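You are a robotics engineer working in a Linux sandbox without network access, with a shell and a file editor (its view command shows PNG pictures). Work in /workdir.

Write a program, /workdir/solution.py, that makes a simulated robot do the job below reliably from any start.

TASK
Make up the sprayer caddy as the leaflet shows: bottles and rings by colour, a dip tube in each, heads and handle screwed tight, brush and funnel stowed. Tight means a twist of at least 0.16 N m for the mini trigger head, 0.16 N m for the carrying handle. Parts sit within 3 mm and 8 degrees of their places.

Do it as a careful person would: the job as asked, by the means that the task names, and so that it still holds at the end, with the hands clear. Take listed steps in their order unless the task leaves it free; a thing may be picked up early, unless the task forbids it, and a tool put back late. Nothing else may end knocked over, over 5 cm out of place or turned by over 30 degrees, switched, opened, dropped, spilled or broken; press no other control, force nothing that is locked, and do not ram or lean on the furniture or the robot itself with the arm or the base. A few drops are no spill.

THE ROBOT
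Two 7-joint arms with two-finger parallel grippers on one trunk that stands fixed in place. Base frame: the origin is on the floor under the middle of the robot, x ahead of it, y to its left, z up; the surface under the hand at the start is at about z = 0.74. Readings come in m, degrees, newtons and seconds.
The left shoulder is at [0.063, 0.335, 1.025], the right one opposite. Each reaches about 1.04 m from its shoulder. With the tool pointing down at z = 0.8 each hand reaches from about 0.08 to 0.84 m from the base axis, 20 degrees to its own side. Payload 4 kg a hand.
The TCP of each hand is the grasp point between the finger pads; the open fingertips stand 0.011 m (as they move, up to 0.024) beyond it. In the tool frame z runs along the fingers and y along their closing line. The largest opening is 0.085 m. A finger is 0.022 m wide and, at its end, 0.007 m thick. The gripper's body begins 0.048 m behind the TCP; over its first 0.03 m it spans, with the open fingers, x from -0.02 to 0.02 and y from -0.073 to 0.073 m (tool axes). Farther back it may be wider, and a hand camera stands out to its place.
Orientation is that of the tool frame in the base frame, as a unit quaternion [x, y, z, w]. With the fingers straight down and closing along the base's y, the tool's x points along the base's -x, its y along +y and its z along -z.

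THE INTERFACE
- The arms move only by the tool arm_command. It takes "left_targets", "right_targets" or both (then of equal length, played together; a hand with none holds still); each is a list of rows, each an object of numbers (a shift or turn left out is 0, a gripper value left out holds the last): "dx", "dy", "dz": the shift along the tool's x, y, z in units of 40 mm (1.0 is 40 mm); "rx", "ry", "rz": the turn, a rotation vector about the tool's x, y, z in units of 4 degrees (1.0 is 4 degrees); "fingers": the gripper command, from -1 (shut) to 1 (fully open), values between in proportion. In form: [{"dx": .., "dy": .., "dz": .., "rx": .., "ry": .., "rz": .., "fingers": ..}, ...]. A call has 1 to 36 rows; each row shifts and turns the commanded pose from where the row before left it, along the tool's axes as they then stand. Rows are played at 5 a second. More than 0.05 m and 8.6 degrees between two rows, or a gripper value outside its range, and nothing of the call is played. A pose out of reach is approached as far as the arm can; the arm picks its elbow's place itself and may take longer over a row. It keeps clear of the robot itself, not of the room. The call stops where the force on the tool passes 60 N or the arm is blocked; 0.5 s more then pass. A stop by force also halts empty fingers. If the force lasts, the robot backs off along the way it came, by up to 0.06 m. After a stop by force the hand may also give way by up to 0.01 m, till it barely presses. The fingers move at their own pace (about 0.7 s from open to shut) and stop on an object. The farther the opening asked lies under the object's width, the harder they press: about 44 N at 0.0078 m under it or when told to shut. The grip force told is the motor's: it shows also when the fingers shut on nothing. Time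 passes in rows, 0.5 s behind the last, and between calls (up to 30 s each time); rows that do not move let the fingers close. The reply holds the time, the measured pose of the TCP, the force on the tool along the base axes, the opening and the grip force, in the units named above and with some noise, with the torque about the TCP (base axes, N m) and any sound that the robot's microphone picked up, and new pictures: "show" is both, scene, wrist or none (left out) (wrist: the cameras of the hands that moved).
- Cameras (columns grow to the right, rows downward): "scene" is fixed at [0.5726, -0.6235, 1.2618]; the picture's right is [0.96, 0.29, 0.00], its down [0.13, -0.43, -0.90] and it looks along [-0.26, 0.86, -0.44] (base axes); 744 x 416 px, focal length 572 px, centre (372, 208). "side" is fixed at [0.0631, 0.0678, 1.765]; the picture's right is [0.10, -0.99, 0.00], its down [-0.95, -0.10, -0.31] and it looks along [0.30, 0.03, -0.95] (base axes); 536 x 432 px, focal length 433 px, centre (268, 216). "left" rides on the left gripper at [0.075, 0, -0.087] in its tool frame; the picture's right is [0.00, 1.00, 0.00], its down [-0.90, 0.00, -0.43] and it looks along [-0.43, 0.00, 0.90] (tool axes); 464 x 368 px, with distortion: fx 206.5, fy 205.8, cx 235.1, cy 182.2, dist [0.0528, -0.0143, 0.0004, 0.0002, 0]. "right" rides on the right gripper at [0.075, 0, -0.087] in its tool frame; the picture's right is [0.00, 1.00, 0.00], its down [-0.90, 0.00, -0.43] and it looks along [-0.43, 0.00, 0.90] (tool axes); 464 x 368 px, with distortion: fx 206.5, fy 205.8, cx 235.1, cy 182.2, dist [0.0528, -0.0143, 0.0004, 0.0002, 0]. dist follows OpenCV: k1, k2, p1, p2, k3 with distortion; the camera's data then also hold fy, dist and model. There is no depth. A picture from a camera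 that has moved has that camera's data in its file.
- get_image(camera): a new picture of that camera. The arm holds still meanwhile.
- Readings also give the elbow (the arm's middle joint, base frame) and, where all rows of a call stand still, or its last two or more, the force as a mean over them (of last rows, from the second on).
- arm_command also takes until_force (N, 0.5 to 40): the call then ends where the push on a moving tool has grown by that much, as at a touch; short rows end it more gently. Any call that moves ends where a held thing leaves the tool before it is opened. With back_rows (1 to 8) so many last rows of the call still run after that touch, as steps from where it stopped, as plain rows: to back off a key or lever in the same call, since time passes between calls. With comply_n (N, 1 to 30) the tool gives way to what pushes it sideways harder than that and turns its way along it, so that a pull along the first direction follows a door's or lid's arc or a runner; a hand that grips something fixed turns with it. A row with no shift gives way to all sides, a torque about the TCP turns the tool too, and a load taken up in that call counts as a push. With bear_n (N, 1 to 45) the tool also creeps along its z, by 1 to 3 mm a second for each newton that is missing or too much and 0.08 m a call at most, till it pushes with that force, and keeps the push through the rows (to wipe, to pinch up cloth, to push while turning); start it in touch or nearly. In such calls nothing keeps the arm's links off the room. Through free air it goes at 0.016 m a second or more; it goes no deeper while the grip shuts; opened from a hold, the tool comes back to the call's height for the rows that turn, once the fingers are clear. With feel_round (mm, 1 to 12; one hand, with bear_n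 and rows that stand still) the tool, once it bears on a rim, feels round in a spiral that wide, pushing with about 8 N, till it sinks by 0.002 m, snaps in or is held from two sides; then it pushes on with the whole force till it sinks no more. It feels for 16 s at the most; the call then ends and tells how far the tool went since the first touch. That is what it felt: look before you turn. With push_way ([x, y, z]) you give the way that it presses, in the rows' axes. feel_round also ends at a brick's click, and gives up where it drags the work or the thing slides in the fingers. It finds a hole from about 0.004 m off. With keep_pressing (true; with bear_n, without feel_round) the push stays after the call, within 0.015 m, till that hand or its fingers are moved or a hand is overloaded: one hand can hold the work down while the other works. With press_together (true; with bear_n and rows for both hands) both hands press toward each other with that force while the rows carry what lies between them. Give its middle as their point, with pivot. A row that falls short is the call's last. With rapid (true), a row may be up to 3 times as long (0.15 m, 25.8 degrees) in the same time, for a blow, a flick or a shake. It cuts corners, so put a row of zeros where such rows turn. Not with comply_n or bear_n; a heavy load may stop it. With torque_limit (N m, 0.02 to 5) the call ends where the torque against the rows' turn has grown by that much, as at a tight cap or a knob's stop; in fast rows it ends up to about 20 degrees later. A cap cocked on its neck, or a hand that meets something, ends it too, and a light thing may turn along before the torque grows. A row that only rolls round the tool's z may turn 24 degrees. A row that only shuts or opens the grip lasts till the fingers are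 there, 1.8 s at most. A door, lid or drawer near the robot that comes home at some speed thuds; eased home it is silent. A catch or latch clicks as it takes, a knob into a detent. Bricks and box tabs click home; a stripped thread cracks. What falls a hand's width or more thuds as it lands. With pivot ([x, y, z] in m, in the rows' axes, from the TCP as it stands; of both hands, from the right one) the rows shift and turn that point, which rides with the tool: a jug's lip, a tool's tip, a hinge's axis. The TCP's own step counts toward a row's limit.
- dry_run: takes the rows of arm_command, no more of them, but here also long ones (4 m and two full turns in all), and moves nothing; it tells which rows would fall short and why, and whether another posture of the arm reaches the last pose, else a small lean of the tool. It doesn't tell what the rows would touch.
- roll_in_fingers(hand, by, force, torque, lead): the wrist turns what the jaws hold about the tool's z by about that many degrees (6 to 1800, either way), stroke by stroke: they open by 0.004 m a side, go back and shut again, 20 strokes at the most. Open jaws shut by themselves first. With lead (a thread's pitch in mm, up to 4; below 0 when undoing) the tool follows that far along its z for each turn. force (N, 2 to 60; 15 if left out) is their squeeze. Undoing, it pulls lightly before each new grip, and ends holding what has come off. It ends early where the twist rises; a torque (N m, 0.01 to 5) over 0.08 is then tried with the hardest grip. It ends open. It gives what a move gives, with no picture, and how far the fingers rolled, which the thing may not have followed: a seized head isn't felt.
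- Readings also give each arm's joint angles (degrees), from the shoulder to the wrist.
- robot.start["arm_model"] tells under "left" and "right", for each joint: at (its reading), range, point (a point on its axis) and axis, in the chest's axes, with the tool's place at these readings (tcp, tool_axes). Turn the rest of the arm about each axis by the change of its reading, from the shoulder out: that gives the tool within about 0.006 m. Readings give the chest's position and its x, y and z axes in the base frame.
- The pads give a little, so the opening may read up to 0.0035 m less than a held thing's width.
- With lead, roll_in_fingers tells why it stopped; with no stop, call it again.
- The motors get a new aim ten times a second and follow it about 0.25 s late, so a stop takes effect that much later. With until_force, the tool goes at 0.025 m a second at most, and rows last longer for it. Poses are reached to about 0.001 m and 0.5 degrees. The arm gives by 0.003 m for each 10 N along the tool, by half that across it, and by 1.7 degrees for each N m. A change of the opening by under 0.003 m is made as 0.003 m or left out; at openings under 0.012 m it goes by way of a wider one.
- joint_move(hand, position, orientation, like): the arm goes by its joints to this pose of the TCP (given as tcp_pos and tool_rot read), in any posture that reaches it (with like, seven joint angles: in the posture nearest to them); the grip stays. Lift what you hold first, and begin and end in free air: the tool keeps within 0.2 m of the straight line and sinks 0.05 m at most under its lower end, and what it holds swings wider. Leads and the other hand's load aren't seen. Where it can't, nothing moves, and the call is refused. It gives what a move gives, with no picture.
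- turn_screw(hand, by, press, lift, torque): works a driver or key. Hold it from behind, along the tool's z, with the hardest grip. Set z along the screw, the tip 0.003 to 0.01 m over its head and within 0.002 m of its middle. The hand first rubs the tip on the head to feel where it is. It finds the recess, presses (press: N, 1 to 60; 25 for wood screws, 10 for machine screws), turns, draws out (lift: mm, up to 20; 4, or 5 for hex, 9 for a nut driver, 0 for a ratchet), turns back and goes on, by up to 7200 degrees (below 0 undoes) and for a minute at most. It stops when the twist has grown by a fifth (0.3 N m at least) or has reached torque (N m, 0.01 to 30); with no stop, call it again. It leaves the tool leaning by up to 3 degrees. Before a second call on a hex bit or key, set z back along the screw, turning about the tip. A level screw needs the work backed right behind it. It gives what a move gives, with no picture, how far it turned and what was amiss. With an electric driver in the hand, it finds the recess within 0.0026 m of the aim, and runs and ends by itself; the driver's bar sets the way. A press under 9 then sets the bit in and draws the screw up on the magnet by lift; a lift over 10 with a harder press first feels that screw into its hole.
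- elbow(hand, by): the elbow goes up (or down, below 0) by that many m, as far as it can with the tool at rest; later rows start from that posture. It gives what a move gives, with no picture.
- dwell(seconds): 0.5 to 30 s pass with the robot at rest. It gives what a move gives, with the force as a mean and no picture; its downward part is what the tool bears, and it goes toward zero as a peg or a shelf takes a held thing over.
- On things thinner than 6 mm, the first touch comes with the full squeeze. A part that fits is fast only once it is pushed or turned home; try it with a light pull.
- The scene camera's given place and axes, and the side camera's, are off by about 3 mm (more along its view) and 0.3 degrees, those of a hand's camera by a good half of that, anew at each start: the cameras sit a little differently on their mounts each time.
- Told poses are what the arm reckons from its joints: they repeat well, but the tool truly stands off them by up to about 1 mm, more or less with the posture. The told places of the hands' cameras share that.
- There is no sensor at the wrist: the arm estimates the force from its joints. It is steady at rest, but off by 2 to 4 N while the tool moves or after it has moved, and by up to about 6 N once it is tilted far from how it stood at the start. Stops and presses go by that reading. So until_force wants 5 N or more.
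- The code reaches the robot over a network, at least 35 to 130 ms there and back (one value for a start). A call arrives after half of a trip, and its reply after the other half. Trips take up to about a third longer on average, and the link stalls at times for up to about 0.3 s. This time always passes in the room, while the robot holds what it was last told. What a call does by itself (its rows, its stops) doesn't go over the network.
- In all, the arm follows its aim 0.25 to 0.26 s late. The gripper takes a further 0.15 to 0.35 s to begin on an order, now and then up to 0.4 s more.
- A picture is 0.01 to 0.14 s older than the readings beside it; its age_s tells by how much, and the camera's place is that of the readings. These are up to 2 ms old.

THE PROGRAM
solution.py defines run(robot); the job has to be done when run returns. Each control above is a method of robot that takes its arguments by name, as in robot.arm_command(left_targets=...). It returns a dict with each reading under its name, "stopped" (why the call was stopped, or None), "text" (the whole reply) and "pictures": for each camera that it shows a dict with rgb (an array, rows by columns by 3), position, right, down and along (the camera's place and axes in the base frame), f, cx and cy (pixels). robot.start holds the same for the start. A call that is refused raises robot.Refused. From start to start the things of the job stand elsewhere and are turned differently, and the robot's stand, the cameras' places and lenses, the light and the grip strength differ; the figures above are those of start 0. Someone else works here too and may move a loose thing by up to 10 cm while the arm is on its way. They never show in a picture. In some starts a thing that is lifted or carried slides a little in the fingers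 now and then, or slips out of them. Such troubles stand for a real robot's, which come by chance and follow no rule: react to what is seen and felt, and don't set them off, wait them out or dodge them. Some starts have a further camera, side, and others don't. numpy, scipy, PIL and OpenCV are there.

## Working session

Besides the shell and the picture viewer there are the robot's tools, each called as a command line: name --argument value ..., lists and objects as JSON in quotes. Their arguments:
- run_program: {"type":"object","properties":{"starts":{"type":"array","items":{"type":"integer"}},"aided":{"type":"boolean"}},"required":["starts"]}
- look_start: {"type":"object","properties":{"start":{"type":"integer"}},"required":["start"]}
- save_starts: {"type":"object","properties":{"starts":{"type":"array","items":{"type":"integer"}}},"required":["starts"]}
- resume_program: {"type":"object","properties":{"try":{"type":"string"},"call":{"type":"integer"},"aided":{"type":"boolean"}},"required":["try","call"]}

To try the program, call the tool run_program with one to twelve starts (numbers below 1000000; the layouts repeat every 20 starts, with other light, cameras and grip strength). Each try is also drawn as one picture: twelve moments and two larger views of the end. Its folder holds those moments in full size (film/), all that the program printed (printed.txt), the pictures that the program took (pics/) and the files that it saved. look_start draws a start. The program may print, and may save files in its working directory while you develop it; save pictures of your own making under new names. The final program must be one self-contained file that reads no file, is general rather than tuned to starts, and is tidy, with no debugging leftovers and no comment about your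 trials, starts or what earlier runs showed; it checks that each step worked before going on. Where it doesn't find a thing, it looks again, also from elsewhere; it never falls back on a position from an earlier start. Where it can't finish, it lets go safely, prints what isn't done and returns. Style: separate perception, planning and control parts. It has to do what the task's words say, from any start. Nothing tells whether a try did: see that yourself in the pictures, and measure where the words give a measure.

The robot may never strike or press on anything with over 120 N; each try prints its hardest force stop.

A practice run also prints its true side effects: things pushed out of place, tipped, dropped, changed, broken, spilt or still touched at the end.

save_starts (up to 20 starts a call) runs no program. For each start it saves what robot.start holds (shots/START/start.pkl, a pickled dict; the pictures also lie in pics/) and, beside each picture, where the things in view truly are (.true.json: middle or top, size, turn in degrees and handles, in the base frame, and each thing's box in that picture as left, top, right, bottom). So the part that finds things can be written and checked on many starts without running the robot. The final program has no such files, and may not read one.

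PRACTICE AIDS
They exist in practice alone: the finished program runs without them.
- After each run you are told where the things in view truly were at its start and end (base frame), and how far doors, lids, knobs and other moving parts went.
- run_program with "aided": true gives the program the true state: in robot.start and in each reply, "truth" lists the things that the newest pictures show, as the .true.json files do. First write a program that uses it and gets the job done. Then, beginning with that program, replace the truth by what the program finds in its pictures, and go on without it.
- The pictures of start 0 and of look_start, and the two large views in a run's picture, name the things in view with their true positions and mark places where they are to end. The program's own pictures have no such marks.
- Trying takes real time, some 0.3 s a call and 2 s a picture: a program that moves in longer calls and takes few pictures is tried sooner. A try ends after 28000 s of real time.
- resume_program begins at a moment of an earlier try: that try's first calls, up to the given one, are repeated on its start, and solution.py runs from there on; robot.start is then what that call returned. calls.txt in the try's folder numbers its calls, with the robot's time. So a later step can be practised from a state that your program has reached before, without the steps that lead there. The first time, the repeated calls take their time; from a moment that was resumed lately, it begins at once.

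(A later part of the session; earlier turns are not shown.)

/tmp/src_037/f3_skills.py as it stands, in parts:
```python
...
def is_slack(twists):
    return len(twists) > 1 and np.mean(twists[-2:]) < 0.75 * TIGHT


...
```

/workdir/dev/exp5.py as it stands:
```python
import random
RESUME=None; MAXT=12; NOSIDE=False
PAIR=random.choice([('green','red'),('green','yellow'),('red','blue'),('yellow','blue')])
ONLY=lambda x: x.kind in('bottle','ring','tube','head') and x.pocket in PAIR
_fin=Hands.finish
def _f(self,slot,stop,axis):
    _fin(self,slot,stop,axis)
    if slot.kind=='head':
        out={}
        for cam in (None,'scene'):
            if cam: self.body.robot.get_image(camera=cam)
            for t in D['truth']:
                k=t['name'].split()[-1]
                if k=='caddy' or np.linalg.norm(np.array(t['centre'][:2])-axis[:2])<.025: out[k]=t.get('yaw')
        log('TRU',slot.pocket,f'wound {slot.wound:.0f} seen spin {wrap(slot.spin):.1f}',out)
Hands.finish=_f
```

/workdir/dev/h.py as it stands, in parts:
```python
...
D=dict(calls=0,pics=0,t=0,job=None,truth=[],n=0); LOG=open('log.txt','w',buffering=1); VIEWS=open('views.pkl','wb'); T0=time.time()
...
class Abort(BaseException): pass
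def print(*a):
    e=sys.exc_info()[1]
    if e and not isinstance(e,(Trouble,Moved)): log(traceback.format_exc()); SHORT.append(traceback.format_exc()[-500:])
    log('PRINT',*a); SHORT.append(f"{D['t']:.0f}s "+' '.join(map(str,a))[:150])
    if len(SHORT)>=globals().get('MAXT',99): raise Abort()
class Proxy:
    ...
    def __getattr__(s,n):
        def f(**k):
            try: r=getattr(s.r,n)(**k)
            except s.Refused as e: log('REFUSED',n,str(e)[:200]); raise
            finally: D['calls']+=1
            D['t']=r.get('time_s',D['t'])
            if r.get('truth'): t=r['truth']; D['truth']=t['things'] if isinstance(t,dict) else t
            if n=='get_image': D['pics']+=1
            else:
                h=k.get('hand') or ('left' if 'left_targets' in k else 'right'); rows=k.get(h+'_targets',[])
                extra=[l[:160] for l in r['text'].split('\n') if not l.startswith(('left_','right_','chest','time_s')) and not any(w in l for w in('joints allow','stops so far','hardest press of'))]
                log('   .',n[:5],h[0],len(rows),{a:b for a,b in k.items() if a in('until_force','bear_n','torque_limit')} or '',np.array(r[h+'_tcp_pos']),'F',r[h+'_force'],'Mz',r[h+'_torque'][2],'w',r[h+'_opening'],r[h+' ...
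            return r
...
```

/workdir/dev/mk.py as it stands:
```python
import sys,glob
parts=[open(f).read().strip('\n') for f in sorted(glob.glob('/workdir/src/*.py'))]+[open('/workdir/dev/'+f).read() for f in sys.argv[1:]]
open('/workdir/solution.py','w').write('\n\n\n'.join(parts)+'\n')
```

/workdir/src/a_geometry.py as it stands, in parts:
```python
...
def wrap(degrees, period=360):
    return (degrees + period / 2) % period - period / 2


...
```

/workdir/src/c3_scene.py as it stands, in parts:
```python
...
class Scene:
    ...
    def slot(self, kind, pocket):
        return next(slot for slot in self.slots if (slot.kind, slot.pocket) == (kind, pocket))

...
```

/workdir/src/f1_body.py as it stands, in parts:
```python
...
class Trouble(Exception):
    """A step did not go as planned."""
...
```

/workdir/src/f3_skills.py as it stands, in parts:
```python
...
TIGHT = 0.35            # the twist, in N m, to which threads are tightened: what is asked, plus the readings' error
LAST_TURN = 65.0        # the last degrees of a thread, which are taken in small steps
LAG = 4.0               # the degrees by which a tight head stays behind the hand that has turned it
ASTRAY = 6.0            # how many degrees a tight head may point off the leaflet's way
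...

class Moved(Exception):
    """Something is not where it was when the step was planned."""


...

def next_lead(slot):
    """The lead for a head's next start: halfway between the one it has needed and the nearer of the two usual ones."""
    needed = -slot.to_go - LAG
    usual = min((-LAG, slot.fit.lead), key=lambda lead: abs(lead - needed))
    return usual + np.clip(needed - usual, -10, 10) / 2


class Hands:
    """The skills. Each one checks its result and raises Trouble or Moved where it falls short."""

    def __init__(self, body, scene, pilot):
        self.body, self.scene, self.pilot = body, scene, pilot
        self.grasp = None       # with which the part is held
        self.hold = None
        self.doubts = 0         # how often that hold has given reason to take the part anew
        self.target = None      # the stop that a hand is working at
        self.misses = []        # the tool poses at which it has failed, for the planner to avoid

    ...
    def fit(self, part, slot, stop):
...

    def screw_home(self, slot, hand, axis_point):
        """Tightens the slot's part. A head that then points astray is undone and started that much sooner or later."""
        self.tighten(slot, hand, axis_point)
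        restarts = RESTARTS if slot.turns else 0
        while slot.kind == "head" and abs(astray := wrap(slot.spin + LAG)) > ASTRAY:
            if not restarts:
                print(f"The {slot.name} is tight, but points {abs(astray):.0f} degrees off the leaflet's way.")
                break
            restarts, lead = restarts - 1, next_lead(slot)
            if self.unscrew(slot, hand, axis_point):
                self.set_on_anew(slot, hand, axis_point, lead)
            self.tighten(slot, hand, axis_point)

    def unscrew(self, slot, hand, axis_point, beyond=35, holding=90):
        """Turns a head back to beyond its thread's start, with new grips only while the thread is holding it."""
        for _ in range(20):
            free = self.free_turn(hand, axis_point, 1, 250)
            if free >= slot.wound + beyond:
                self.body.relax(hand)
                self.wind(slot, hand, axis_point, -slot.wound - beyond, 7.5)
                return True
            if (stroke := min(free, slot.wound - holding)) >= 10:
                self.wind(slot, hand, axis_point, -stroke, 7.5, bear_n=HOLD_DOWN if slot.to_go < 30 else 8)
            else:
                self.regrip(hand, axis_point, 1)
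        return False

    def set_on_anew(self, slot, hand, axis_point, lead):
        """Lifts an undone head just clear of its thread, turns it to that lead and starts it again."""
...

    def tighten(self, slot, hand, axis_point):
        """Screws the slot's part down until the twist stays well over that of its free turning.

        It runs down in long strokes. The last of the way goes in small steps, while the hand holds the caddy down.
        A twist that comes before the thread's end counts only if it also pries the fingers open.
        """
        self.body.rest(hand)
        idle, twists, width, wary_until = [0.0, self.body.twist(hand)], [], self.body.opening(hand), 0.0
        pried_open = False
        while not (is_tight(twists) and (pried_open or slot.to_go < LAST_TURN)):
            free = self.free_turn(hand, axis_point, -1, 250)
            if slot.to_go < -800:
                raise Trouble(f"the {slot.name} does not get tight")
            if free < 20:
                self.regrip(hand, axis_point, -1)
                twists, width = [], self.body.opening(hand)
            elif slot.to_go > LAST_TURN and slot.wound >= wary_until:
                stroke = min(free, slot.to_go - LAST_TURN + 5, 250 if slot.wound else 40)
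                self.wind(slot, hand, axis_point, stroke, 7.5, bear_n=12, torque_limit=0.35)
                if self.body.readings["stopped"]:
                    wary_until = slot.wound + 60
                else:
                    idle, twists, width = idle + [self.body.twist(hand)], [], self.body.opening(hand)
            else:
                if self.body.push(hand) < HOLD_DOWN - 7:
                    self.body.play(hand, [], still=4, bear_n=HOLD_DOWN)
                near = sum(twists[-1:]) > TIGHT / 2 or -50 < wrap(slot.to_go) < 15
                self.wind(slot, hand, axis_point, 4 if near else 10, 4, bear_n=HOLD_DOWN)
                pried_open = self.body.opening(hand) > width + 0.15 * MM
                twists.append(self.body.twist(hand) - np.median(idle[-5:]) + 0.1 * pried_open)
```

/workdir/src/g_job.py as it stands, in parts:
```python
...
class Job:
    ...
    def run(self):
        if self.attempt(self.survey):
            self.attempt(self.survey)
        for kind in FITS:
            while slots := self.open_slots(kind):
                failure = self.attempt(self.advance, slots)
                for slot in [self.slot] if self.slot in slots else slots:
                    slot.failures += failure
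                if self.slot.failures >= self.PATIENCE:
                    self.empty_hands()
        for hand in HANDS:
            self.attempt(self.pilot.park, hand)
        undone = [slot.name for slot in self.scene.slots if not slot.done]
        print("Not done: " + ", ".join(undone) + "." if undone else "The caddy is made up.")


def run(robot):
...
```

```bash
cd /workdir && rm -rf /tmp/src_039 && cp -r src /tmp/src_039 && cat > /tmp/e.py <<'E'
import re
def sub(f,a,b):
    s=open(f).read(); assert s.count(a)==1,(f,a,s.count(a)); open(f,'w').write(s.replace(a,b))
def between(f,a,z,b):
    s=open(f).read(); i=s.index(a); j=s.index(z,i); open(f,'w').write(s[:i]+b+s[j:])
f='src/f3_skills.py'
between(f,'LAG = 4.0','\n\nclass Moved','''LAG = 3.0               # the degrees by which a tight head stays behind the hand that has turned it
PLAY = 5.0              # the degrees by which a bottle turns in its pocket when its head is undone
ASTRAY = 8.0            # how many degrees a tight head may point off the leaflet's way
RESTARTS = 6            # how often one that points farther off is started anew, aimed at its thread's end
OVERRUN = 7.0           # the degrees past that end by which it has to be getting tight then
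''')
between(f,'def next_lead','\n\nclass Hands','''def is_slack(twists):
    return len(twists) > 1 and np.mean(twists[-2:]) < 0.75 * TIGHT
''')
between(f,'    def screw_home','    def unscrew','''    def screw_home(self, slot, hand, axis_point):
        """Tightens the slot's part. A head that then points astray is undone and started anew.

        A head gets tight either at its thread's end or about its lead past it. The new starts aim at the first case
        and are broken off while it is slack, as each tightening may turn the caddy. The last aims at the second case.
        """
        tight = self.tighten(slot, hand, axis_point)
        restarts = [(-LAG, OVERRUN)] * RESTARTS + [(slot.fit.lead + PLAY, np.inf)]
        for lead, overrun in restarts if slot.kind == "head" and slot.turns else ():
            if tight and abs(wrap(slot.spin + LAG)) < ASTRAY:
                break
            if self.unscrew(slot, hand, axis_point):
                self.set_on_anew(slot, hand, axis_point, lead)
            tight = self.tighten(slot, hand, axis_point, overrun)

''')
sub(f,'def tighten(self, slot, hand, axis_point):','def tighten(self, slot, hand, axis_point, overrun=np.inf):')
sub(f,'''pries the fingers open.
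''','''pries the fingers open. Returns False
        if the part is still slack at the overrun, in degrees past that end.
''')
sub(f,'''                raise Trouble(f"the {slot.name} does not get tight")
''','''                raise Trouble(f"the {slot.name} does not get tight")
            if slot.to_go < -overrun and (is_slack(twists) or slot.to_go < -overrun - LAST_TURN):
                return False
''')
sub(f,'''np.median(idle[-5:]) + 0.1 * pried_open)
''','''np.median(idle[-5:]) + 0.1 * pried_open)
        return True
''')
sub('src/g_job.py','''if not slot.done]
        print(''','''if not slot.done]
        undone += [f"the direction of the {slot.name}" for slot in self.scene.slots
                   if slot.done and slot.kind == "head" and abs(wrap(slot.spin)) > ASTRAY]
        print(''')
E
python3 /tmp/e.py && python3 dev/mk.py && diff /tmp/src_037/f3_skills.py src/f3_skills.py; cat dev/t90.py; timeout 60 python3 dev/t90.py 2>&1 | tail -30
```

```text
10,11c10,14
< OVERRUN = 7.0           # the degrees past its thread's end by which a head that has started well is getting tight
< RESTARTS = 6            # how often a head that runs on past them is undone and started anew
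---
> LAG = 3.0               # the degrees by which a tight head stays behind the hand that has turned it
> PLAY = 5.0              # the degrees by which a bottle turns in its pocket when its head is undone
> ASTRAY = 8.0            # how many degrees a tight head may point off the leaflet's way
> RESTARTS = 6            # how often one that points farther off is started anew, aimed at its thread's end
> OVERRUN = 7.0           # the degrees past that end by which it has to be getting tight then
208,209c211
<             seat = shifted(self.scene.aim(slot, views), slot.fit.slide * Z)
<             stop.place = aligned(stop.place, seat, slot.turns)
---
>             stop.place = aligned(stop.place, slot.fit.entry(self.scene.aim(slot, views)), slot.turns)
390,393c392,401
<         """Tightens the slot's part. A head that is still slack where it points as in the leaflet is started anew."""
<         for _ in range(RESTARTS if slot.kind == "head" else 0):
<             if self.tighten(slot, hand, axis_point, OVERRUN):
<                 return
---
>         """Tightens the slot's part. A head that then points astray is undone and started anew.
> 
>         A head gets tight either at its thread's end or about its lead past it. The new starts aim at the first case
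>         and are broken off while it is slack, as each tightening may turn the caddy. The last aims at the second case.
>         """
>         tight = self.tighten(slot, hand, axis_point)
>         restarts = [(-LAG, OVERRUN)] * RESTARTS + [(slot.fit.lead + PLAY, np.inf)]
>         for lead, overrun in restarts if slot.kind == "head" and slot.turns else ():
>             if tight and abs(wrap(slot.spin + LAG)) < ASTRAY:
>                 break
395,397c403,404
<                 self.set_on_anew(slot, hand, axis_point)
<         if not self.tighten(slot, hand, axis_point, 800):
<             raise Trouble(f"the {slot.name} does not get tight")
---
>                 self.set_on_anew(slot, hand, axis_point, lead)
>             tight = self.tighten(slot, hand, axis_point, overrun)
399c406
<     def unscrew(self, slot, hand, axis_point, beyond=30, holding=50):
---
>     def unscrew(self, slot, hand, axis_point, beyond=35, holding=90):
408c415
<                 self.wind(slot, hand, axis_point, -stroke, 7.5, bear_n=8)
---
>                 self.wind(slot, hand, axis_point, -stroke, 7.5, bear_n=HOLD_DOWN if slot.to_go < 30 else 8)
413,416c420,423
<     def set_on_anew(self, slot, hand, axis_point):
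<         """Lifts an undone head just clear of its thread, turns it to where it is to start, and starts it."""
<         self.body.move(hand, shifted(self.body.aims[hand], 3.25 * MM * Z))
<         self.wind(slot, hand, axis_point, -slot.wound, 7.5)
---
>     def set_on_anew(self, slot, hand, axis_point, lead):
>         """Lifts an undone head just clear of its thread, turns it to that lead and starts it again."""
>         self.body.move(hand, shifted(self.body.aims[hand], 3.5 * MM * Z))
>         self.wind(slot, hand, axis_point, np.clip(wrap(slot.spin - lead), 0, 70), 7.5)
417a425
>         slot.wound = 0.0
422c430
<     def tighten(self, slot, hand, axis_point, overrun):
---
>     def tighten(self, slot, hand, axis_point, overrun=np.inf):
427c435
<         if the part is still slack that many degrees past the end.
---
>         if the part is still slack at the overrun, in degrees past that end.
433a442,443
>             if slot.to_go < -800:
>                 raise Trouble(f"the {slot.name} does not get tight")
import sys,pickle,numpy as np
sys.path.insert(0,'/workdir')
import solution as S
from solution import *
cp=pickle.load(open('/workdir/runs/033_start57/cp/%s'%sorted(__import__('os').listdir('/workdir/runs/033_start57/cp'),key=lambda s:int(s[:-4]))[12],'rb'))
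class R:
    class Refused(Exception): pass
    def __init__(s,hand,q,lates):
        s.start=dict(cp['start']); s.hand=hand; s.q=np.array(q,float); s.lates=list(lates); s.theta=0; s.open=.018; s.n=0; s.on=True; s.t=0
    def rd(s,bear=0):
        r=dict(s.start); h=s.hand; T=s.T
        r[h+'_tcp_pos']=T[:3,3].tolist(); r[h+'_tool_rot']=Rotation.from_matrix(T[:3,:3]).as_quat().tolist(); r[h+'_joint angles']=s.q.tolist()
        end=714+28*s.lates[0]; tw=np.clip((s.theta-end+22)/22*.35,0,.9)*(s.open<.03)
        r[h+'_torque']=[0,0,tw+np.random.randn()*.07]; r[h+'_force']=[0,0,bear]; r[h+'_opening']=s.open; r[h+'_grasp_force']=26*(s.open<.03); r['stopped']=None
        return r
    def arm_command(s,**k):
        rows=k[s.hand+'_targets']; s.n+=1; s.t+=.7+.2*len(rows); th0=s.theta
        for r in rows:
            if 'fingers' in r:
                o=(r['fingers']+1)/2*WIDEST; s.open=max(.018,o)
                if o>.03 and s.theta<45: print('RELEASED AT',s.theta)
                continue
            d=np.array([r.get(a,0) for a in('dx','dy','dz')])*.04; v=np.array([r.get(a,0) for a in('rx','ry','rz')])*4
            assert (k.get("rapid") or np.linalg.norm(v)<=8.6) and np.linalg.norm(d)<.05
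            if 'until_force' in k and s.T[2,3]<=s.z0: s.theta=0; break
            N=s.T@pose(d,Rotation.from_rotvec(np.radians(v)).as_matrix()); 
            if s.open<.03: s.theta+=wrap(heading(s.T[:3,0])-heading(N[:3,0]))
            s.T=N; q=s.arm.follow(s.q,[N]); assert q is not None; s.q=q[-1]
        if th0>=0>s.theta: s.lates.pop(0)
        if '-v' in sys.argv: print(len(rows),f'th {s.theta:.0f} z {s.T[2,3]:.4f} q7 {s.q[6]:.0f} open {s.open:.3f}',{a:b for a,b in k.items() if 'targets' not in a})
        return s.rd(k.get('bear_n',0))
for lates,q7 in (([1],-110),([0,0],-110),([0,1,1],0),([0,1]*6,60),([0,1,0,0],100)):
    r=R('left',[25,42,-15,75,12,64,q7],lates); j=Job(r); r.arm=j.body.arms['left']
    T=r.arm.forward(r.q); T=T[0] if isinstance(T,tuple) else T; T=np.array(T).reshape(-1,4,4)[-1]
    goal=pose([.54,.055,.896],swing(T[:3,2],-Z)@T[:3,:3]); r.q=r.arm.follow(r.q,line(T,goal,.01))[-1]; r.T=goal; r.z0=.896
    j.body.readings=r.rd(); j.body.aims['left']=goal
    j.scene.bench=Bench(cp['wall'],cp.get('edge')); j.scene.things=[make(k,P,c) for k,P,c,h in cp['things']]
    slot=[s for s in j.scene.slots if s.kind=='head'][0]; j.hands.grasp=Grasp(np.eye(4),.018,0,True); ax=goal[:3,3]
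    slot.spin=23; j.hands.start_thread(slot,'left',ax); j.hands.screw_home(slot,'left',ax); print(lates,'->',round(slot.wound),round(r.theta),round(wrap(slot.spin)),r.lates,'calls',r.n,'t',round(r.t),'z',r.T[2,3].round(4))
[1] -> 746 746 -3 [1] calls 37 t 75 z 0.8937
[0, 0] -> 720 720 -3 [0] calls 86 t 195 z 0.8939
Traceback (most recent call last):
  File "/workdir/dev/t90.py", line 39, in <module>
    slot.spin=23; j.hands.start_thread(slot,'left',ax); j.hands.screw_home(slot,'left',ax); print(lates,'->',round(slot.wound),round(r.theta),round(wrap(slot.spin)),r.lates,'calls',r.n,'t',round(r.t),'z',r.T[2,3].round(4))
                                                        ~~~~~~~~~~~~~~~~~~^^^^^^^^^^^^^^^^
  File "/workdir/solution.py", line 2849, in screw_home
    if self.unscrew(slot, hand, axis_point):
       ~~~~~~~~~~~~^^^^^^^^^^^^^^^^^^^^^^^^
  File "/workdir/solution.py", line 2859, in unscrew
    self.wind(slot, hand, axis_point, -slot.wound - beyond, 7.5)
    ~~~~~~~~~^^^^^^^^^^^^^^^^^^^^^^^^^^^^^^^^^^^^^^^^^^^^^^^^^^^
  File "/workdir/solution.py", line 2818, in wind
    self.body.play(hand, poses, still=2, **options)
    ~~~~~~~~~~~~~~^^^^^^^^^^^^^^^^^^^^^^^^^^^^^^^^^
  File "/workdir/solution.py", line 2267, in play
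    arrived = self.command(hand, rows + [dict(dx=0.0)] * still, **options)
  File "/workdir/solution.py", line 2244, in command
    self.readings = self.robot.arm_command(**{f"{hand}_targets": rows[first:first + 36]}, **options)
                    ~~~~~~~~~~~~~~~~~~~~~~^^^^^^^^^^^^^^^^^^^^^^^^^^^^^^^^^^^^^^^^^^^^^^^^^^^^^^^^^^
  File "/workdir/dev/t90.py", line 31, in arm_command
    return s.rd(k.get('bear_n',0))
           ~~~~^^^^^^^^^^^^^^^^^^^
  File "/workdir/dev/t90.py", line 13, in rd
    end=714+28*s.lates[0]; tw=np.clip((s.theta-end+22)/22*.35,0,.9)*(s.open<.03)
               ~~~~~~~^^^
IndexError: list index out of range
```

```bash
cd /workdir && sed -i 's/^for lates,q7 in .*/for lates,q7 in (([1],-110),([0,0],-110),([0,1,1,0],0),([0]+[1]*7,60),([0,1,0,0],100)):/' dev/t90.py && timeout 60 python3 dev/t90.py 2>&1 | tail; cp solution.py /tmp/clean_final.py
sed "s/^PAIR=.*/PAIR=(random.choice(['green','red','yellow','blue']),)/" dev/exp5.py > dev/exp6.py && python3 dev/mk.py h.py exp6.py && python3 - <<'E'
s=open('/workdir/solution.py').read(); a="            D['t']=r.get('time_s',D['t'])\n"; assert s.count(a)==1
open('/workdir/solution.py','w').write(s.replace(a,a+"            if time.time()-T0>1020: raise Abort()\n"))
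E
python3 -c "import solution" && diff <(sed -n '/development harness/,$p' /tmp/exp5_solution.py) <(sed -n '/development harness/,$p' solution.py) | cut -c1-200
```

```text
[1] -> 750 750 -7 [1] calls 38 t 77 z 0.8937
[0, 0] -> 726 726 -9 [0] calls 87 t 196 z 0.8938
[0, 1, 1, 0] -> 722 722 -5 [0] calls 213 t 481 z 0.8929
[0, 1, 1, 1, 1, 1, 1, 1] -> 746 746 2 [1] calls 438 t 990 z 0.8934
[0, 1, 0, 0] -> 722 722 -5 [0, 0] calls 146 t 332 z 0.8928
21c21
<             if D['t']>1060 or time.time()-T0>2800: raise Abort()
---
>             if time.time()-T0>1020: raise Abort()
113a114,132
> 
> 
> 
> import random
> RESUME=None; MAXT=12; NOSIDE=False
> PAIR=(random.choice(['green','red','yellow','blue']),)
> ONLY=lambda x: x.kind in('bottle','ring','tube','head') and x.pocket in PAIR
> _fin=Hands.finish
> def _f(self,slot,stop,axis):
>     _fin(self,slot,stop,axis)
>     if slot.kind=='head':
>         out={}
>         for cam in (None,'scene'):
>             if cam: self.body.robot.get_image(camera=cam)
>             for t in D['truth']:
>                 k=t['name'].split()[-1]
>                 if k=='caddy' or np.linalg.norm(np.array(t['centre'][:2])-axis[:2])<.025: out[k]=t.get('yaw')
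>         log('TRU',slot.pocket,f'wound {slot.wound:.0f} seen spin {wrap(slot.spin):.1f}',out)
> Hands.finish=_f
```

run_program --starts '[44,48,54,56,60,50]' --aided true

```text
start 44: the program ran to its end; ended at 459 s after 279 calls; force stops 0; side effects: none; picture: runs/040_start44/film.png
truly, at the start (base frame, m): sprayer caddy middle [0.552, 0.173, 0.765], turned 88.0 degrees; blue square bottle middle [0.425, 0.49, 0.79], turned -106.0 degrees; blue neck ring middle [0.316, 0.135, 0.744], turned -168.0 degrees; dip tube middle [0.66, -0.09, 0.799], turned 93.0 degrees; red square bottle middle [0.357, 0.236, 0.79], turned -179.0 degrees; red neck ring middle [0.331, 0.348, 0.744], turned -17.0 degrees; dip tube middle [0.624, -0.092, 0.799], turned 93.0 degrees; yellow square bottle middle [0.551, 0.315, 0.79], turned -62.0 degrees; yellow neck ring middle [0.418, 0.087, 0.744], turned -91.0 degrees; dip tube middle [0.588, -0.094, 0.799], turned 93.0 degrees; green square bottle middle [0.435, 0.305, 0.79], turned 164.0 degrees; green neck ring middle [0.399, 0.395, 0.744], turned 67.0 degrees; dip tube middle [0.552, -0.097, 0.799], turned 93.0 degrees; neck brush middle [0.512, -0.099, 0.798], turned 93.0 degrees; mini funnel middle [0.462, -0.102, 0.78], turned 93.0 degrees; mini trigger head middle [0.649, 0.021, 0.752], turned 86.0 degrees
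truly, at the end (base frame, m): sprayer caddy middle [0.553, 0.172, 0.765], turned 88.0 degrees; blue square bottle middle [0.425, 0.49, 0.79], turned -106.0 degrees; blue neck ring middle [0.316, 0.135, 0.744], turned -168.0 degrees; dip tube middle [0.66, -0.09, 0.799], turned 93.0 degrees; red square bottle middle [0.505, 0.224, 0.796], turned 176.0 degrees; red neck ring middle [0.505, 0.223, 0.828], turned -34.0 degrees; dip tube middle [0.624, -0.092, 0.799], turned 93.0 degrees; yellow square bottle middle [0.551, 0.315, 0.79], turned -62.0 degrees; yellow neck ring middle [0.418, 0.087, 0.744], turned -91.0 degrees; dip tube middle [0.588, -0.094, 0.799], turned 93.0 degrees; green square bottle middle [0.435, 0.305, 0.79], turned 164.0 degrees; green neck ring middle [0.399, 0.395, 0.744], turned 67.0 degrees; dip tube middle [0.505, 0.224, 0.812], turned 111.0 degrees; neck brush middle [0.512, -0.099, 0.798], turned 93.0 degrees; mini funnel middle [0.462, -0.102, 0.78], turned 93.0 degrees; mini trigger head middle [0.649, 0.021, 0.752], turned 86.0 degrees
340s Trouble: the head at the red pocket does not go in.
459s Not done: bottle at the green pocket, bottle at the yellow pocket, bottle at the blue pocket, ring at the green pocket, ring at the yellow pocket, rin 
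sim 459 cpu 42 real 813 calls 279 mem 168

start 48: the program ran to its end; ended at 511 s after 270 calls; force stops 0; side effects: cd head3 is still touched; picture: runs/040_start48/film.png
truly, at the start (base frame, m): sprayer caddy middle [0.551, 0.098, 0.765], turned -148.0 degrees; blue square bottle middle [0.339, 0.358, 0.79], turned 120.0 degrees; blue neck ring middle [0.37, 0.116, 0.744], turned 108.0 degrees; dip tube middle [0.61, -0.195, 0.799], turned 90.0 degrees; red square bottle middle [0.489, 0.319, 0.79], turned -97.0 degrees; red neck ring middle [0.365, 0.285, 0.744], turned 121.0 degrees; dip tube middle [0.574, -0.195, 0.799], turned 90.0 degrees; yellow square bottle middle [0.496, 0.259, 0.79], turned 92.0 degrees; yellow neck ring middle [0.327, 0.056, 0.744], turned 94.0 degrees; dip tube middle [0.538, -0.195, 0.799], turned 90.0 degrees; green square bottle middle [0.463, 0.411, 0.79], turned 153.0 degrees; green neck ring middle [0.314, 0.21, 0.744], turned -77.0 degrees; dip tube middle [0.502, -0.195, 0.799], turned 90.0 degrees; neck brush middle [0.462, -0.195, 0.798], turned 90.0 degrees; mini funnel middle [0.412, -0.195, 0.78], turned 90.0 degrees; mini trigger head middle [0.666, -0.078, 0.752], turned -114.0 degrees
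truly, at the end (base frame, m): sprayer caddy middle [0.552, 0.098, 0.765], turned -149.0 degrees; blue square bottle middle [0.622, 0.081, 0.796], turned 121.0 degrees; blue neck ring middle [0.622, 0.081, 0.828], turned 82.0 degrees; dip tube middle [0.61, -0.195, 0.799], turned 90.0 degrees; red square bottle middle [0.489, 0.319, 0.79], turned -97.0 degrees; red neck ring middle [0.365, 0.285, 0.744], turned 121.0 degrees; dip tube middle [0.574, -0.195, 0.799], turned 90.0 degrees; yellow square bottle middle [0.496, 0.259, 0.79], turned 92.0 degrees; yellow neck ring middle [0.327, 0.056, 0.744], turned 94.0 degrees; dip tube middle [0.538, -0.195, 0.799], turned 90.0 degrees; green square bottle middle [0.463, 0.411, 0.79], turned 153.0 degrees; green neck ring middle [0.314, 0.21, 0.744], turned -77.0 degrees; dip tube middle [0.621, 0.081, 0.812], turned -9.0 degrees; neck brush middle [0.462, -0.195, 0.798], turned 90.0 degrees; mini funnel middle [0.412, -0.195, 0.78], turned 90.0 degrees; mini trigger head middle [0.666, -0.078, 0.752], turned -114.0 degrees
 
sim 511 cpu 39 real 1038 calls 270 mem 165

start 54: the program ran to its end; ended at 523 s after 266 calls; force stops 0; side effects: none; picture: runs/040_start54/film.png
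truly, at the start (base frame, m): sprayer caddy middle [0.552, 0.109, 0.765], turned -85.0 degrees; blue square bottle middle [0.442, 0.415, 0.79], turned -118.0 degrees; blue neck ring middle [0.397, 0.145, 0.744], turned 82.0 degrees; dip tube middle [0.571, -0.215, 0.799], turned 89.0 degrees; red square bottle middle [0.402, 0.232, 0.79], turned 61.0 degrees; red neck ring middle [0.31, 0.273, 0.744], turned 119.0 degrees; dip tube middle [0.535, -0.214, 0.799], turned 89.0 degrees; yellow square bottle middle [0.508, 0.253, 0.79], turned 168.0 degrees; yellow neck ring middle [0.368, 0.0, 0.744], turned 84.0 degrees; dip tube middle [0.499, -0.213, 0.799], turned 89.0 degrees; green square bottle middle [0.592, 0.352, 0.79], turned 54.0 degrees; green neck ring middle [0.313, 0.137, 0.744], turned -112.0 degrees; dip tube middle [0.463, -0.212, 0.799], turned 89.0 degrees; neck brush middle [0.423, -0.212, 0.798], turned 89.0 degrees; mini funnel middle [0.384, -0.151, 0.772], turned -152.0 degrees; mini trigger head middle [0.676, -0.066, 0.752], turned -77.0 degrees
truly, at the end (base frame, m): sprayer caddy middle [0.552, 0.109, 0.765], turned -85.0 degrees; blue square bottle middle [0.442, 0.415, 0.79], turned -118.0 degrees; blue neck ring middle [0.397, 0.145, 0.744], turned 82.0 degrees; dip tube middle [0.571, -0.215, 0.799], turned 89.0 degrees; red square bottle middle [0.402, 0.232, 0.79], turned 61.0 degrees; red neck ring middle [0.31, 0.273, 0.744], turned 119.0 degrees; dip tube middle [0.535, -0.214, 0.799], turned 89.0 degrees; yellow square bottle middle [0.499, 0.155, 0.796], turned -178.0 degrees; yellow neck ring middle [0.499, 0.155, 0.828], turned 122.0 degrees; dip tube middle [0.499, -0.213, 0.799], turned 89.0 degrees; green square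 bottle middle [0.592, 0.352, 0.79], turned 54.0 degrees; green neck ring middle [0.313, 0.137, 0.744], turned -112.0 degrees; dip tube middle [0.499, 0.155, 0.812], turned 115.0 degrees; neck brush middle [0.423, -0.212, 0.798], turned 89.0 degrees; mini funnel middle [0.384, -0.151, 0.772], turned -152.0 degrees; mini trigger head middle [0.676, -0.066, 0.752], turned -77.0 degrees
523s Not done: bottle at the green pocket, bottle at the red pocket, bottle at the blue pocket, ring at the green pocket, ring at the red pocket, ring at t 
sim 523 cpu 40 real 978 calls 266 mem 165

start 56: the program ran to its end; ended at 353 s after 202 calls; force stops 0; side effects: none; picture: runs/040_start56/film.png
truly, at the start (base frame, m): sprayer caddy middle [0.564, 0.218, 0.765], turned -74.0 degrees; blue square bottle middle [0.358, 0.49, 0.79], turned 89.0 degrees; blue neck ring middle [0.389, 0.203, 0.744], turned 154.0 degrees; dip tube middle [0.652, -0.102, 0.799], turned 89.0 degrees; red square bottle middle [0.434, 0.498, 0.79], turned 3.0 degrees; red neck ring middle [0.333, 0.385, 0.744], turned 64.0 degrees; dip tube middle [0.616, -0.101, 0.799], turned 89.0 degrees; yellow square bottle middle [0.488, 0.393, 0.79], turned 20.0 degrees; yellow neck ring middle [0.398, 0.131, 0.744], turned 170.0 degrees; dip tube middle [0.58, -0.1, 0.799], turned 89.0 degrees; green square bottle middle [0.572, 0.414, 0.79], turned 29.0 degrees; green neck ring middle [0.32, 0.269, 0.744], turned 137.0 degrees; dip tube middle [0.545, -0.099, 0.799], turned 89.0 degrees; neck brush middle [0.505, -0.098, 0.798], turned 89.0 degrees; mini funnel middle [0.455, -0.097, 0.78], turned 89.0 degrees; mini trigger head middle [0.656, 0.024, 0.752], turned -62.0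 degrees
truly, at the end (base frame, m): sprayer caddy middle [0.565, 0.218, 0.765], turned -74.0 degrees; blue square bottle middle [0.358, 0.49, 0.79], turned 89.0 degrees; blue neck ring middle [0.389, 0.203, 0.744], turned 154.0 degrees; dip tube middle [0.653, -0.102, 0.799], turned 89.0 degrees; red square bottle middle [0.434, 0.498, 0.79], turned 3.0 degrees; red neck ring middle [0.333, 0.385, 0.744], turned 64.0 degrees; dip tube middle [0.617, -0.101, 0.799], turned 89.0 degrees; yellow square bottle middle [0.488, 0.393, 0.79], turned 20.0 degrees; yellow neck ring middle [0.398, 0.131, 0.744], turned 170.0 degrees; dip tube middle [0.581, -0.1, 0.799], turned 89.0 degrees; green square bottle middle [0.531, 0.156, 0.796], turned 14.0 degrees; green neck ring middle [0.531, 0.157, 0.828], turned 105.0 degrees; dip tube middle [0.531, 0.157, 0.812], turned 112.0 degrees; neck brush middle [0.505, -0.098, 0.798], turned 89.0 degrees; mini funnel middle [0.455, -0.097, 0.78], turned 89.0 degrees; mini trigger head middle [0.656, 0.024, 0.752], turned -62.0 degrees
353s Not done: bottle at the yellow pocket, bottle at the red pocket, bottle at the blue pocket, ring at the yellow pocket, ring at the red pocket, ring at 
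sim 353 cpu 37 real 625 calls 202 mem 166

start 60: the program ran to its end; ended at 537 s after 270 calls; force stops 0; side effects: none; picture: runs/040_start60/film.png
truly, at the start (base frame, m): sprayer caddy middle [0.434, 0.188, 0.765], turned -93.0 degrees; blue square bottle middle [0.281, 0.458, 0.79], turned 3.0 degrees; blue neck ring middle [0.299, 0.25, 0.744], turned 65.0 degrees; dip tube middle [0.505, -0.152, 0.799], turned 85.0 degrees; red square bottle middle [0.335, 0.344, 0.79], turned -74.0 degrees; red neck ring middle [0.246, 0.369, 0.744], turned 121.0 degrees; dip tube middle [0.469, -0.149, 0.799], turned 85.0 degrees; yellow square bottle middle [0.456, 0.36, 0.79], turned -153.0 degrees; yellow neck ring middle [0.251, 0.103, 0.744], turned 88.0 degrees; dip tube middle [0.433, -0.146, 0.799], turned 85.0 degrees; green square bottle middle [0.358, 0.409, 0.79], turned 90.0 degrees; green neck ring middle [0.249, 0.161, 0.744], turned 91.0 degrees; dip tube middle [0.397, -0.143, 0.799], turned 85.0 degrees; neck brush middle [0.357, -0.14, 0.798], turned 85.0 degrees; mini funnel middle [0.307, -0.136, 0.78], turned 85.0 degrees; mini trigger head middle [0.484, 0.002, 0.758], turned 165.0 degrees
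truly, at the end (base frame, m): sprayer caddy middle [0.433, 0.188, 0.765], turned -93.0 degrees; blue square bottle middle [0.281, 0.458, 0.79], turned 3.0 degrees; blue neck ring middle [0.299, 0.25, 0.744], turned 65.0 degrees; dip tube middle [0.505, -0.152, 0.799], turned 85.0 degrees; red square bottle middle [0.481, 0.136, 0.796], turned -92.0 degrees; red neck ring middle [0.48, 0.136, 0.828], turned 87.0 degrees; dip tube middle [0.47, -0.149, 0.799], turned 85.0 degrees; yellow square bottle middle [0.456, 0.36, 0.79], turned -153.0 degrees; yellow neck ring middle [0.251, 0.103, 0.744], turned 88.0 degrees; dip tube middle [0.434, -0.146, 0.799], turned 85.0 degrees; green square bottle middle [0.358, 0.409, 0.79], turned 90.0 degrees; green neck ring middle [0.249, 0.161, 0.744], turned 91.0 degrees; dip tube middle [0.48, 0.136, 0.812], turned 98.0 degrees; neck brush middle [0.358, -0.14, 0.798], turned 85.0 degrees; mini funnel middle [0.308, -0.136, 0.78], turned 85.0 degrees; mini trigger head middle [0.487, 0.144, 0.861], turned -127.0 degrees
 
sim 537 cpu 42 real 1027 calls 270 mem 168

start 50: the program ran to its end; ended at 510 s after 273 calls; force stops 0; side effects: none; picture: runs/040_start50/film.png
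truly, at the start (base frame, m): sprayer caddy middle [0.575, 0.1, 0.765], turned -90.0 degrees; blue square bottle middle [0.533, 0.426, 0.79], turned 89.0 degrees; blue neck ring middle [0.405, 0.065, 0.744], turned -57.0 degrees; dip tube middle [0.602, -0.188, 0.799], turned 90.0 degrees; red square bottle middle [0.446, 0.295, 0.79], turned 98.0 degrees; red neck ring middle [0.493, 0.366, 0.744], turned 179.0 degrees; dip tube middle [0.566, -0.188, 0.799], turned 90.0 degrees; yellow square bottle middle [0.594, 0.257, 0.79], turned -165.0 degrees; yellow neck ring middle [0.36, 0.13, 0.744], turned 27.0 degrees; dip tube middle [0.53, -0.188, 0.799], turned 90.0 degrees; green square bottle middle [0.605, 0.386, 0.79], turned 159.0 degrees; green neck ring middle [0.53, 0.266, 0.744], turned -19.0 degrees; dip tube middle [0.494, -0.187, 0.799], turned 90.0 degrees; neck brush middle [0.454, -0.187, 0.798], turned 90.0 degrees; mini funnel middle [0.404, -0.187, 0.78], turned 90.0 degrees; mini trigger head middle [0.638, -0.092, 0.764], turned -28.0 degrees
truly, at the end (base frame, m): sprayer caddy middle [0.575, 0.1, 0.765], turned -90.0 degrees; blue square bottle middle [0.625, 0.15, 0.796], turned 87.0 degrees; blue neck ring middle [0.626, 0.151, 0.828], turned -36.0 degrees; dip tube middle [0.602, -0.187, 0.799], turned 90.0 degrees; red square bottle middle [0.446, 0.295, 0.79], turned 98.0 degrees; red neck ring middle [0.493, 0.366, 0.744], turned 179.0 degrees; dip tube middle [0.566, -0.187, 0.799], turned 90.0 degrees; yellow square bottle middle [0.594, 0.257, 0.79], turned -165.0 degrees; yellow neck ring middle [0.36, 0.13, 0.744], turned 27.0 degrees; dip tube middle [0.53, -0.186, 0.799], turned 90.0 degrees; green square bottle middle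 [0.605, 0.386, 0.79], turned 159.0 degrees; green neck ring middle [0.53, 0.266, 0.744], turned -19.0 degrees; dip tube middle [0.626, 0.151, 0.812], turned 120.0 degrees; neck brush middle [0.454, -0.187, 0.798], turned 90.0 degrees; mini funnel middle [0.404, -0.186, 0.78], turned 90.0 degrees; mini trigger head middle [0.638, -0.092, 0.764], turned -28.0 degrees
510s Not done: bottle at the green pocket, bottle at the yellow pocket, bottle at the red pocket, ring at the green pocket, ring at the yellow pocket, ring 
sim 510 cpu 37 real 1001 calls 273 mem 164
```

```bash
cd /workdir && python3 dev/mk.py && cmp solution.py /tmp/clean_final.py && for d in runs/040_*; do echo "== $d"; grep " tight \|TRU\|PRINT\|Traceback" $d/log.txt | cut -c1-170; tail -1 $d/log.txt | cut -c1-80; done
```

```text
== runs/040_start44
340s c212 u39 PRINT Trouble: the head at the red pocket does not go in.
448s c272 u41  tight head from 133 turned 749 spin -6
454s c278 u42 TRU red wound 749 seen spin -4.8 {'caddy': 88.0, 'bottle': 176.0, 'ring': -34.0, 'tube': 111.0}
459s c279 u42 PRINT Not done: bottle at the green pocket, bottle at the yellow pocket, bottle at the blue pocket, ring at the green pocket, ring at the yellow pocket, rin
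459s c279 u42 PRINT Not done: bottle at the green pocket, bottle at the yellow p
== runs/040_start48
362s c212 u38  tight head from 133 turned 717 spin 25
502s c268 u39  tight head from 127 turned 730 spin -13
502s c268 u39  tight head from 127 turned 730 spin -13
== runs/040_start50
362s c211 u35  tight head from 133 turned 717 spin 26
500s c266 u36  tight head from 107 turned 721 spin -4
506s c272 u37 TRU blue wound 721 seen spin -1.9 {'caddy': -90.0, 'bottle': 87.0, 'ring': -36.0, 'tube': 120.0}
510s c273 u37 PRINT Not done: bottle at the green pocket, bottle at the yellow pocket, bottle at the red pocket, ring at the green pocket, ring at the yellow pocket, ring
510s c273 u37 PRINT Not done: bottle at the green pocket, bottle at the yellow p
== runs/040_start54
371s c204 u37  tight head from 143 turned 717 spin 26
513s c259 u39  tight head from 107 turned 721 spin -4
518s c265 u40 TRU yellow wound 721 seen spin -1.4 {'caddy': -85.0, 'bottle': -178.0, 'ring': 122.0, 'tube': 115.0}
523s c266 u40 PRINT Not done: bottle at the green pocket, bottle at the red pocket, bottle at the blue pocket, ring at the green pocket, ring at the red pocket, ring at t
523s c266 u40 PRINT Not done: bottle at the green pocket, bottle at the red pock
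== runs/040_start56
344s c195 u36  tight head from 133 turned 746 spin -3
349s c201 u37 TRU green wound 746 seen spin 0.2 {'caddy': -74.0, 'bottle': 14.0, 'ring': 105.0, 'tube': 112.0}
353s c202 u37 PRINT Not done: bottle at the yellow pocket, bottle at the red pocket, bottle at the blue pocket, ring at the yellow pocket, ring at the red pocket, ring at
353s c202 u37 PRINT Not done: bottle at the yellow pocket, bottle at the red poc
== runs/040_start60
377s c207 u41  tight head from 133 turned 717 spin 26
515s c263 u42  tight head from 147 turned 730 spin -13
530s c268 u42     . off [ 0.7 -0.4 -4.5]
```

```bash
cd /workdir && python3 -c "import solution; print('ok', callable(solution.run))" && wc -l solution.py && (python3 -m pyflakes solution.py 2>/dev/null; true) && echo "leftovers:" && grep -n -i "pickle\|open(\|truth\|harness\|imwrite\|Abort\|debug\|trial\|next_lead" solution.py; echo "prints:"; grep -n "print(" solution.py; tail -12 solution.py; for d in runs/037_*; do echo $d $(grep -c "PRINT" $d/log.txt) $(grep "PRINT" $d/log.txt | cut -d' ' -f5- | cut -c1-60 | tr '\n' '|'); done
```

```text
ok True
3116 solution.py
leftovers:
1045:        trials = jitter(thing, np.repeat(poses, tries, axis=0), scale * np.array(shift), scale * np.array(tilt), random)
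1046:        trials[::tries] = poses
1047:        scores = evidence.match(thing, trials)[0]
1049:            lowest = (trials[:, 2, :3] @ thing.shape.corners.T).min(axis=1) + trials[:, 2, 3]
1052:        poses = trials.reshape(-1, tries, 4, 4)[np.arange(len(poses)), scores.argmax(axis=1)]
prints:
3077:            print(f"Not where it was: {moved}.")
3080:            print(f"Trouble: {trouble}.")
3111:        print("Not done: " + ", ".join(undone) + "." if undone else "The caddy is made up.")
                    self.empty_hands()
        for hand in HANDS:
            self.attempt(self.pilot.park, hand)
        undone = [slot.name for slot in self.scene.slots if not slot.done]
        undone += [f"the direction of the {slot.name}" for slot in self.scene.slots
                   if slot.done and slot.kind == "head" and abs(wrap(slot.spin)) > ASTRAY]
        print("Not done: " + ", ".join(undone) + "." if undone else "The caddy is made up.")


def run(robot):
    cv2.setNumThreads(1)
    Job(robot).run()
runs/037_start61 4 Trouble: no free route for the left hand.|Trouble: the handle slipped out of the left hand.|Trouble: the handle slipped out of the left hand.|The caddy is made up.|
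runs/037_start62 5 Not where it was: funnel.|Not where it was: funnel.|Not where it was: funnel.|Not where it was: funnel.|The caddy is made up.|
runs/037_start63 2 Not where it was: funnel.|The caddy is made up.|
runs/037_start64 2 Not where it was: head.|The caddy is made up.|
runs/037_start65 2 Not where it was: head.|The caddy is made up.|
runs/037_start66 2 Trouble: the ring at the blue pocket does not go in.|The caddy is made up.|
runs/037_start67 6 Trouble: the head at the yellow pocket does not go in.|Trouble: the head at the yellow pocket does not go in.|Not where it was: head.|Trouble: no way to take and fit the head at the yellow pocke|Trouble: no way to take and fit the head at the yellow pocke|The caddy is made up.|
runs/037_start68 1 The caddy is made up.|
runs/037_start69 1 The caddy is made up.|
runs/037_start70 3 Not where it was: head.|Not where it was: head.|The caddy is made up.|
runs/037_start71 3 Trouble: the bottle at the blue pocket does not go in.|Trouble: the ring at the red pocket does not go in.|The caddy is made up.|
runs/037_start72 1 The caddy is made up.|
```

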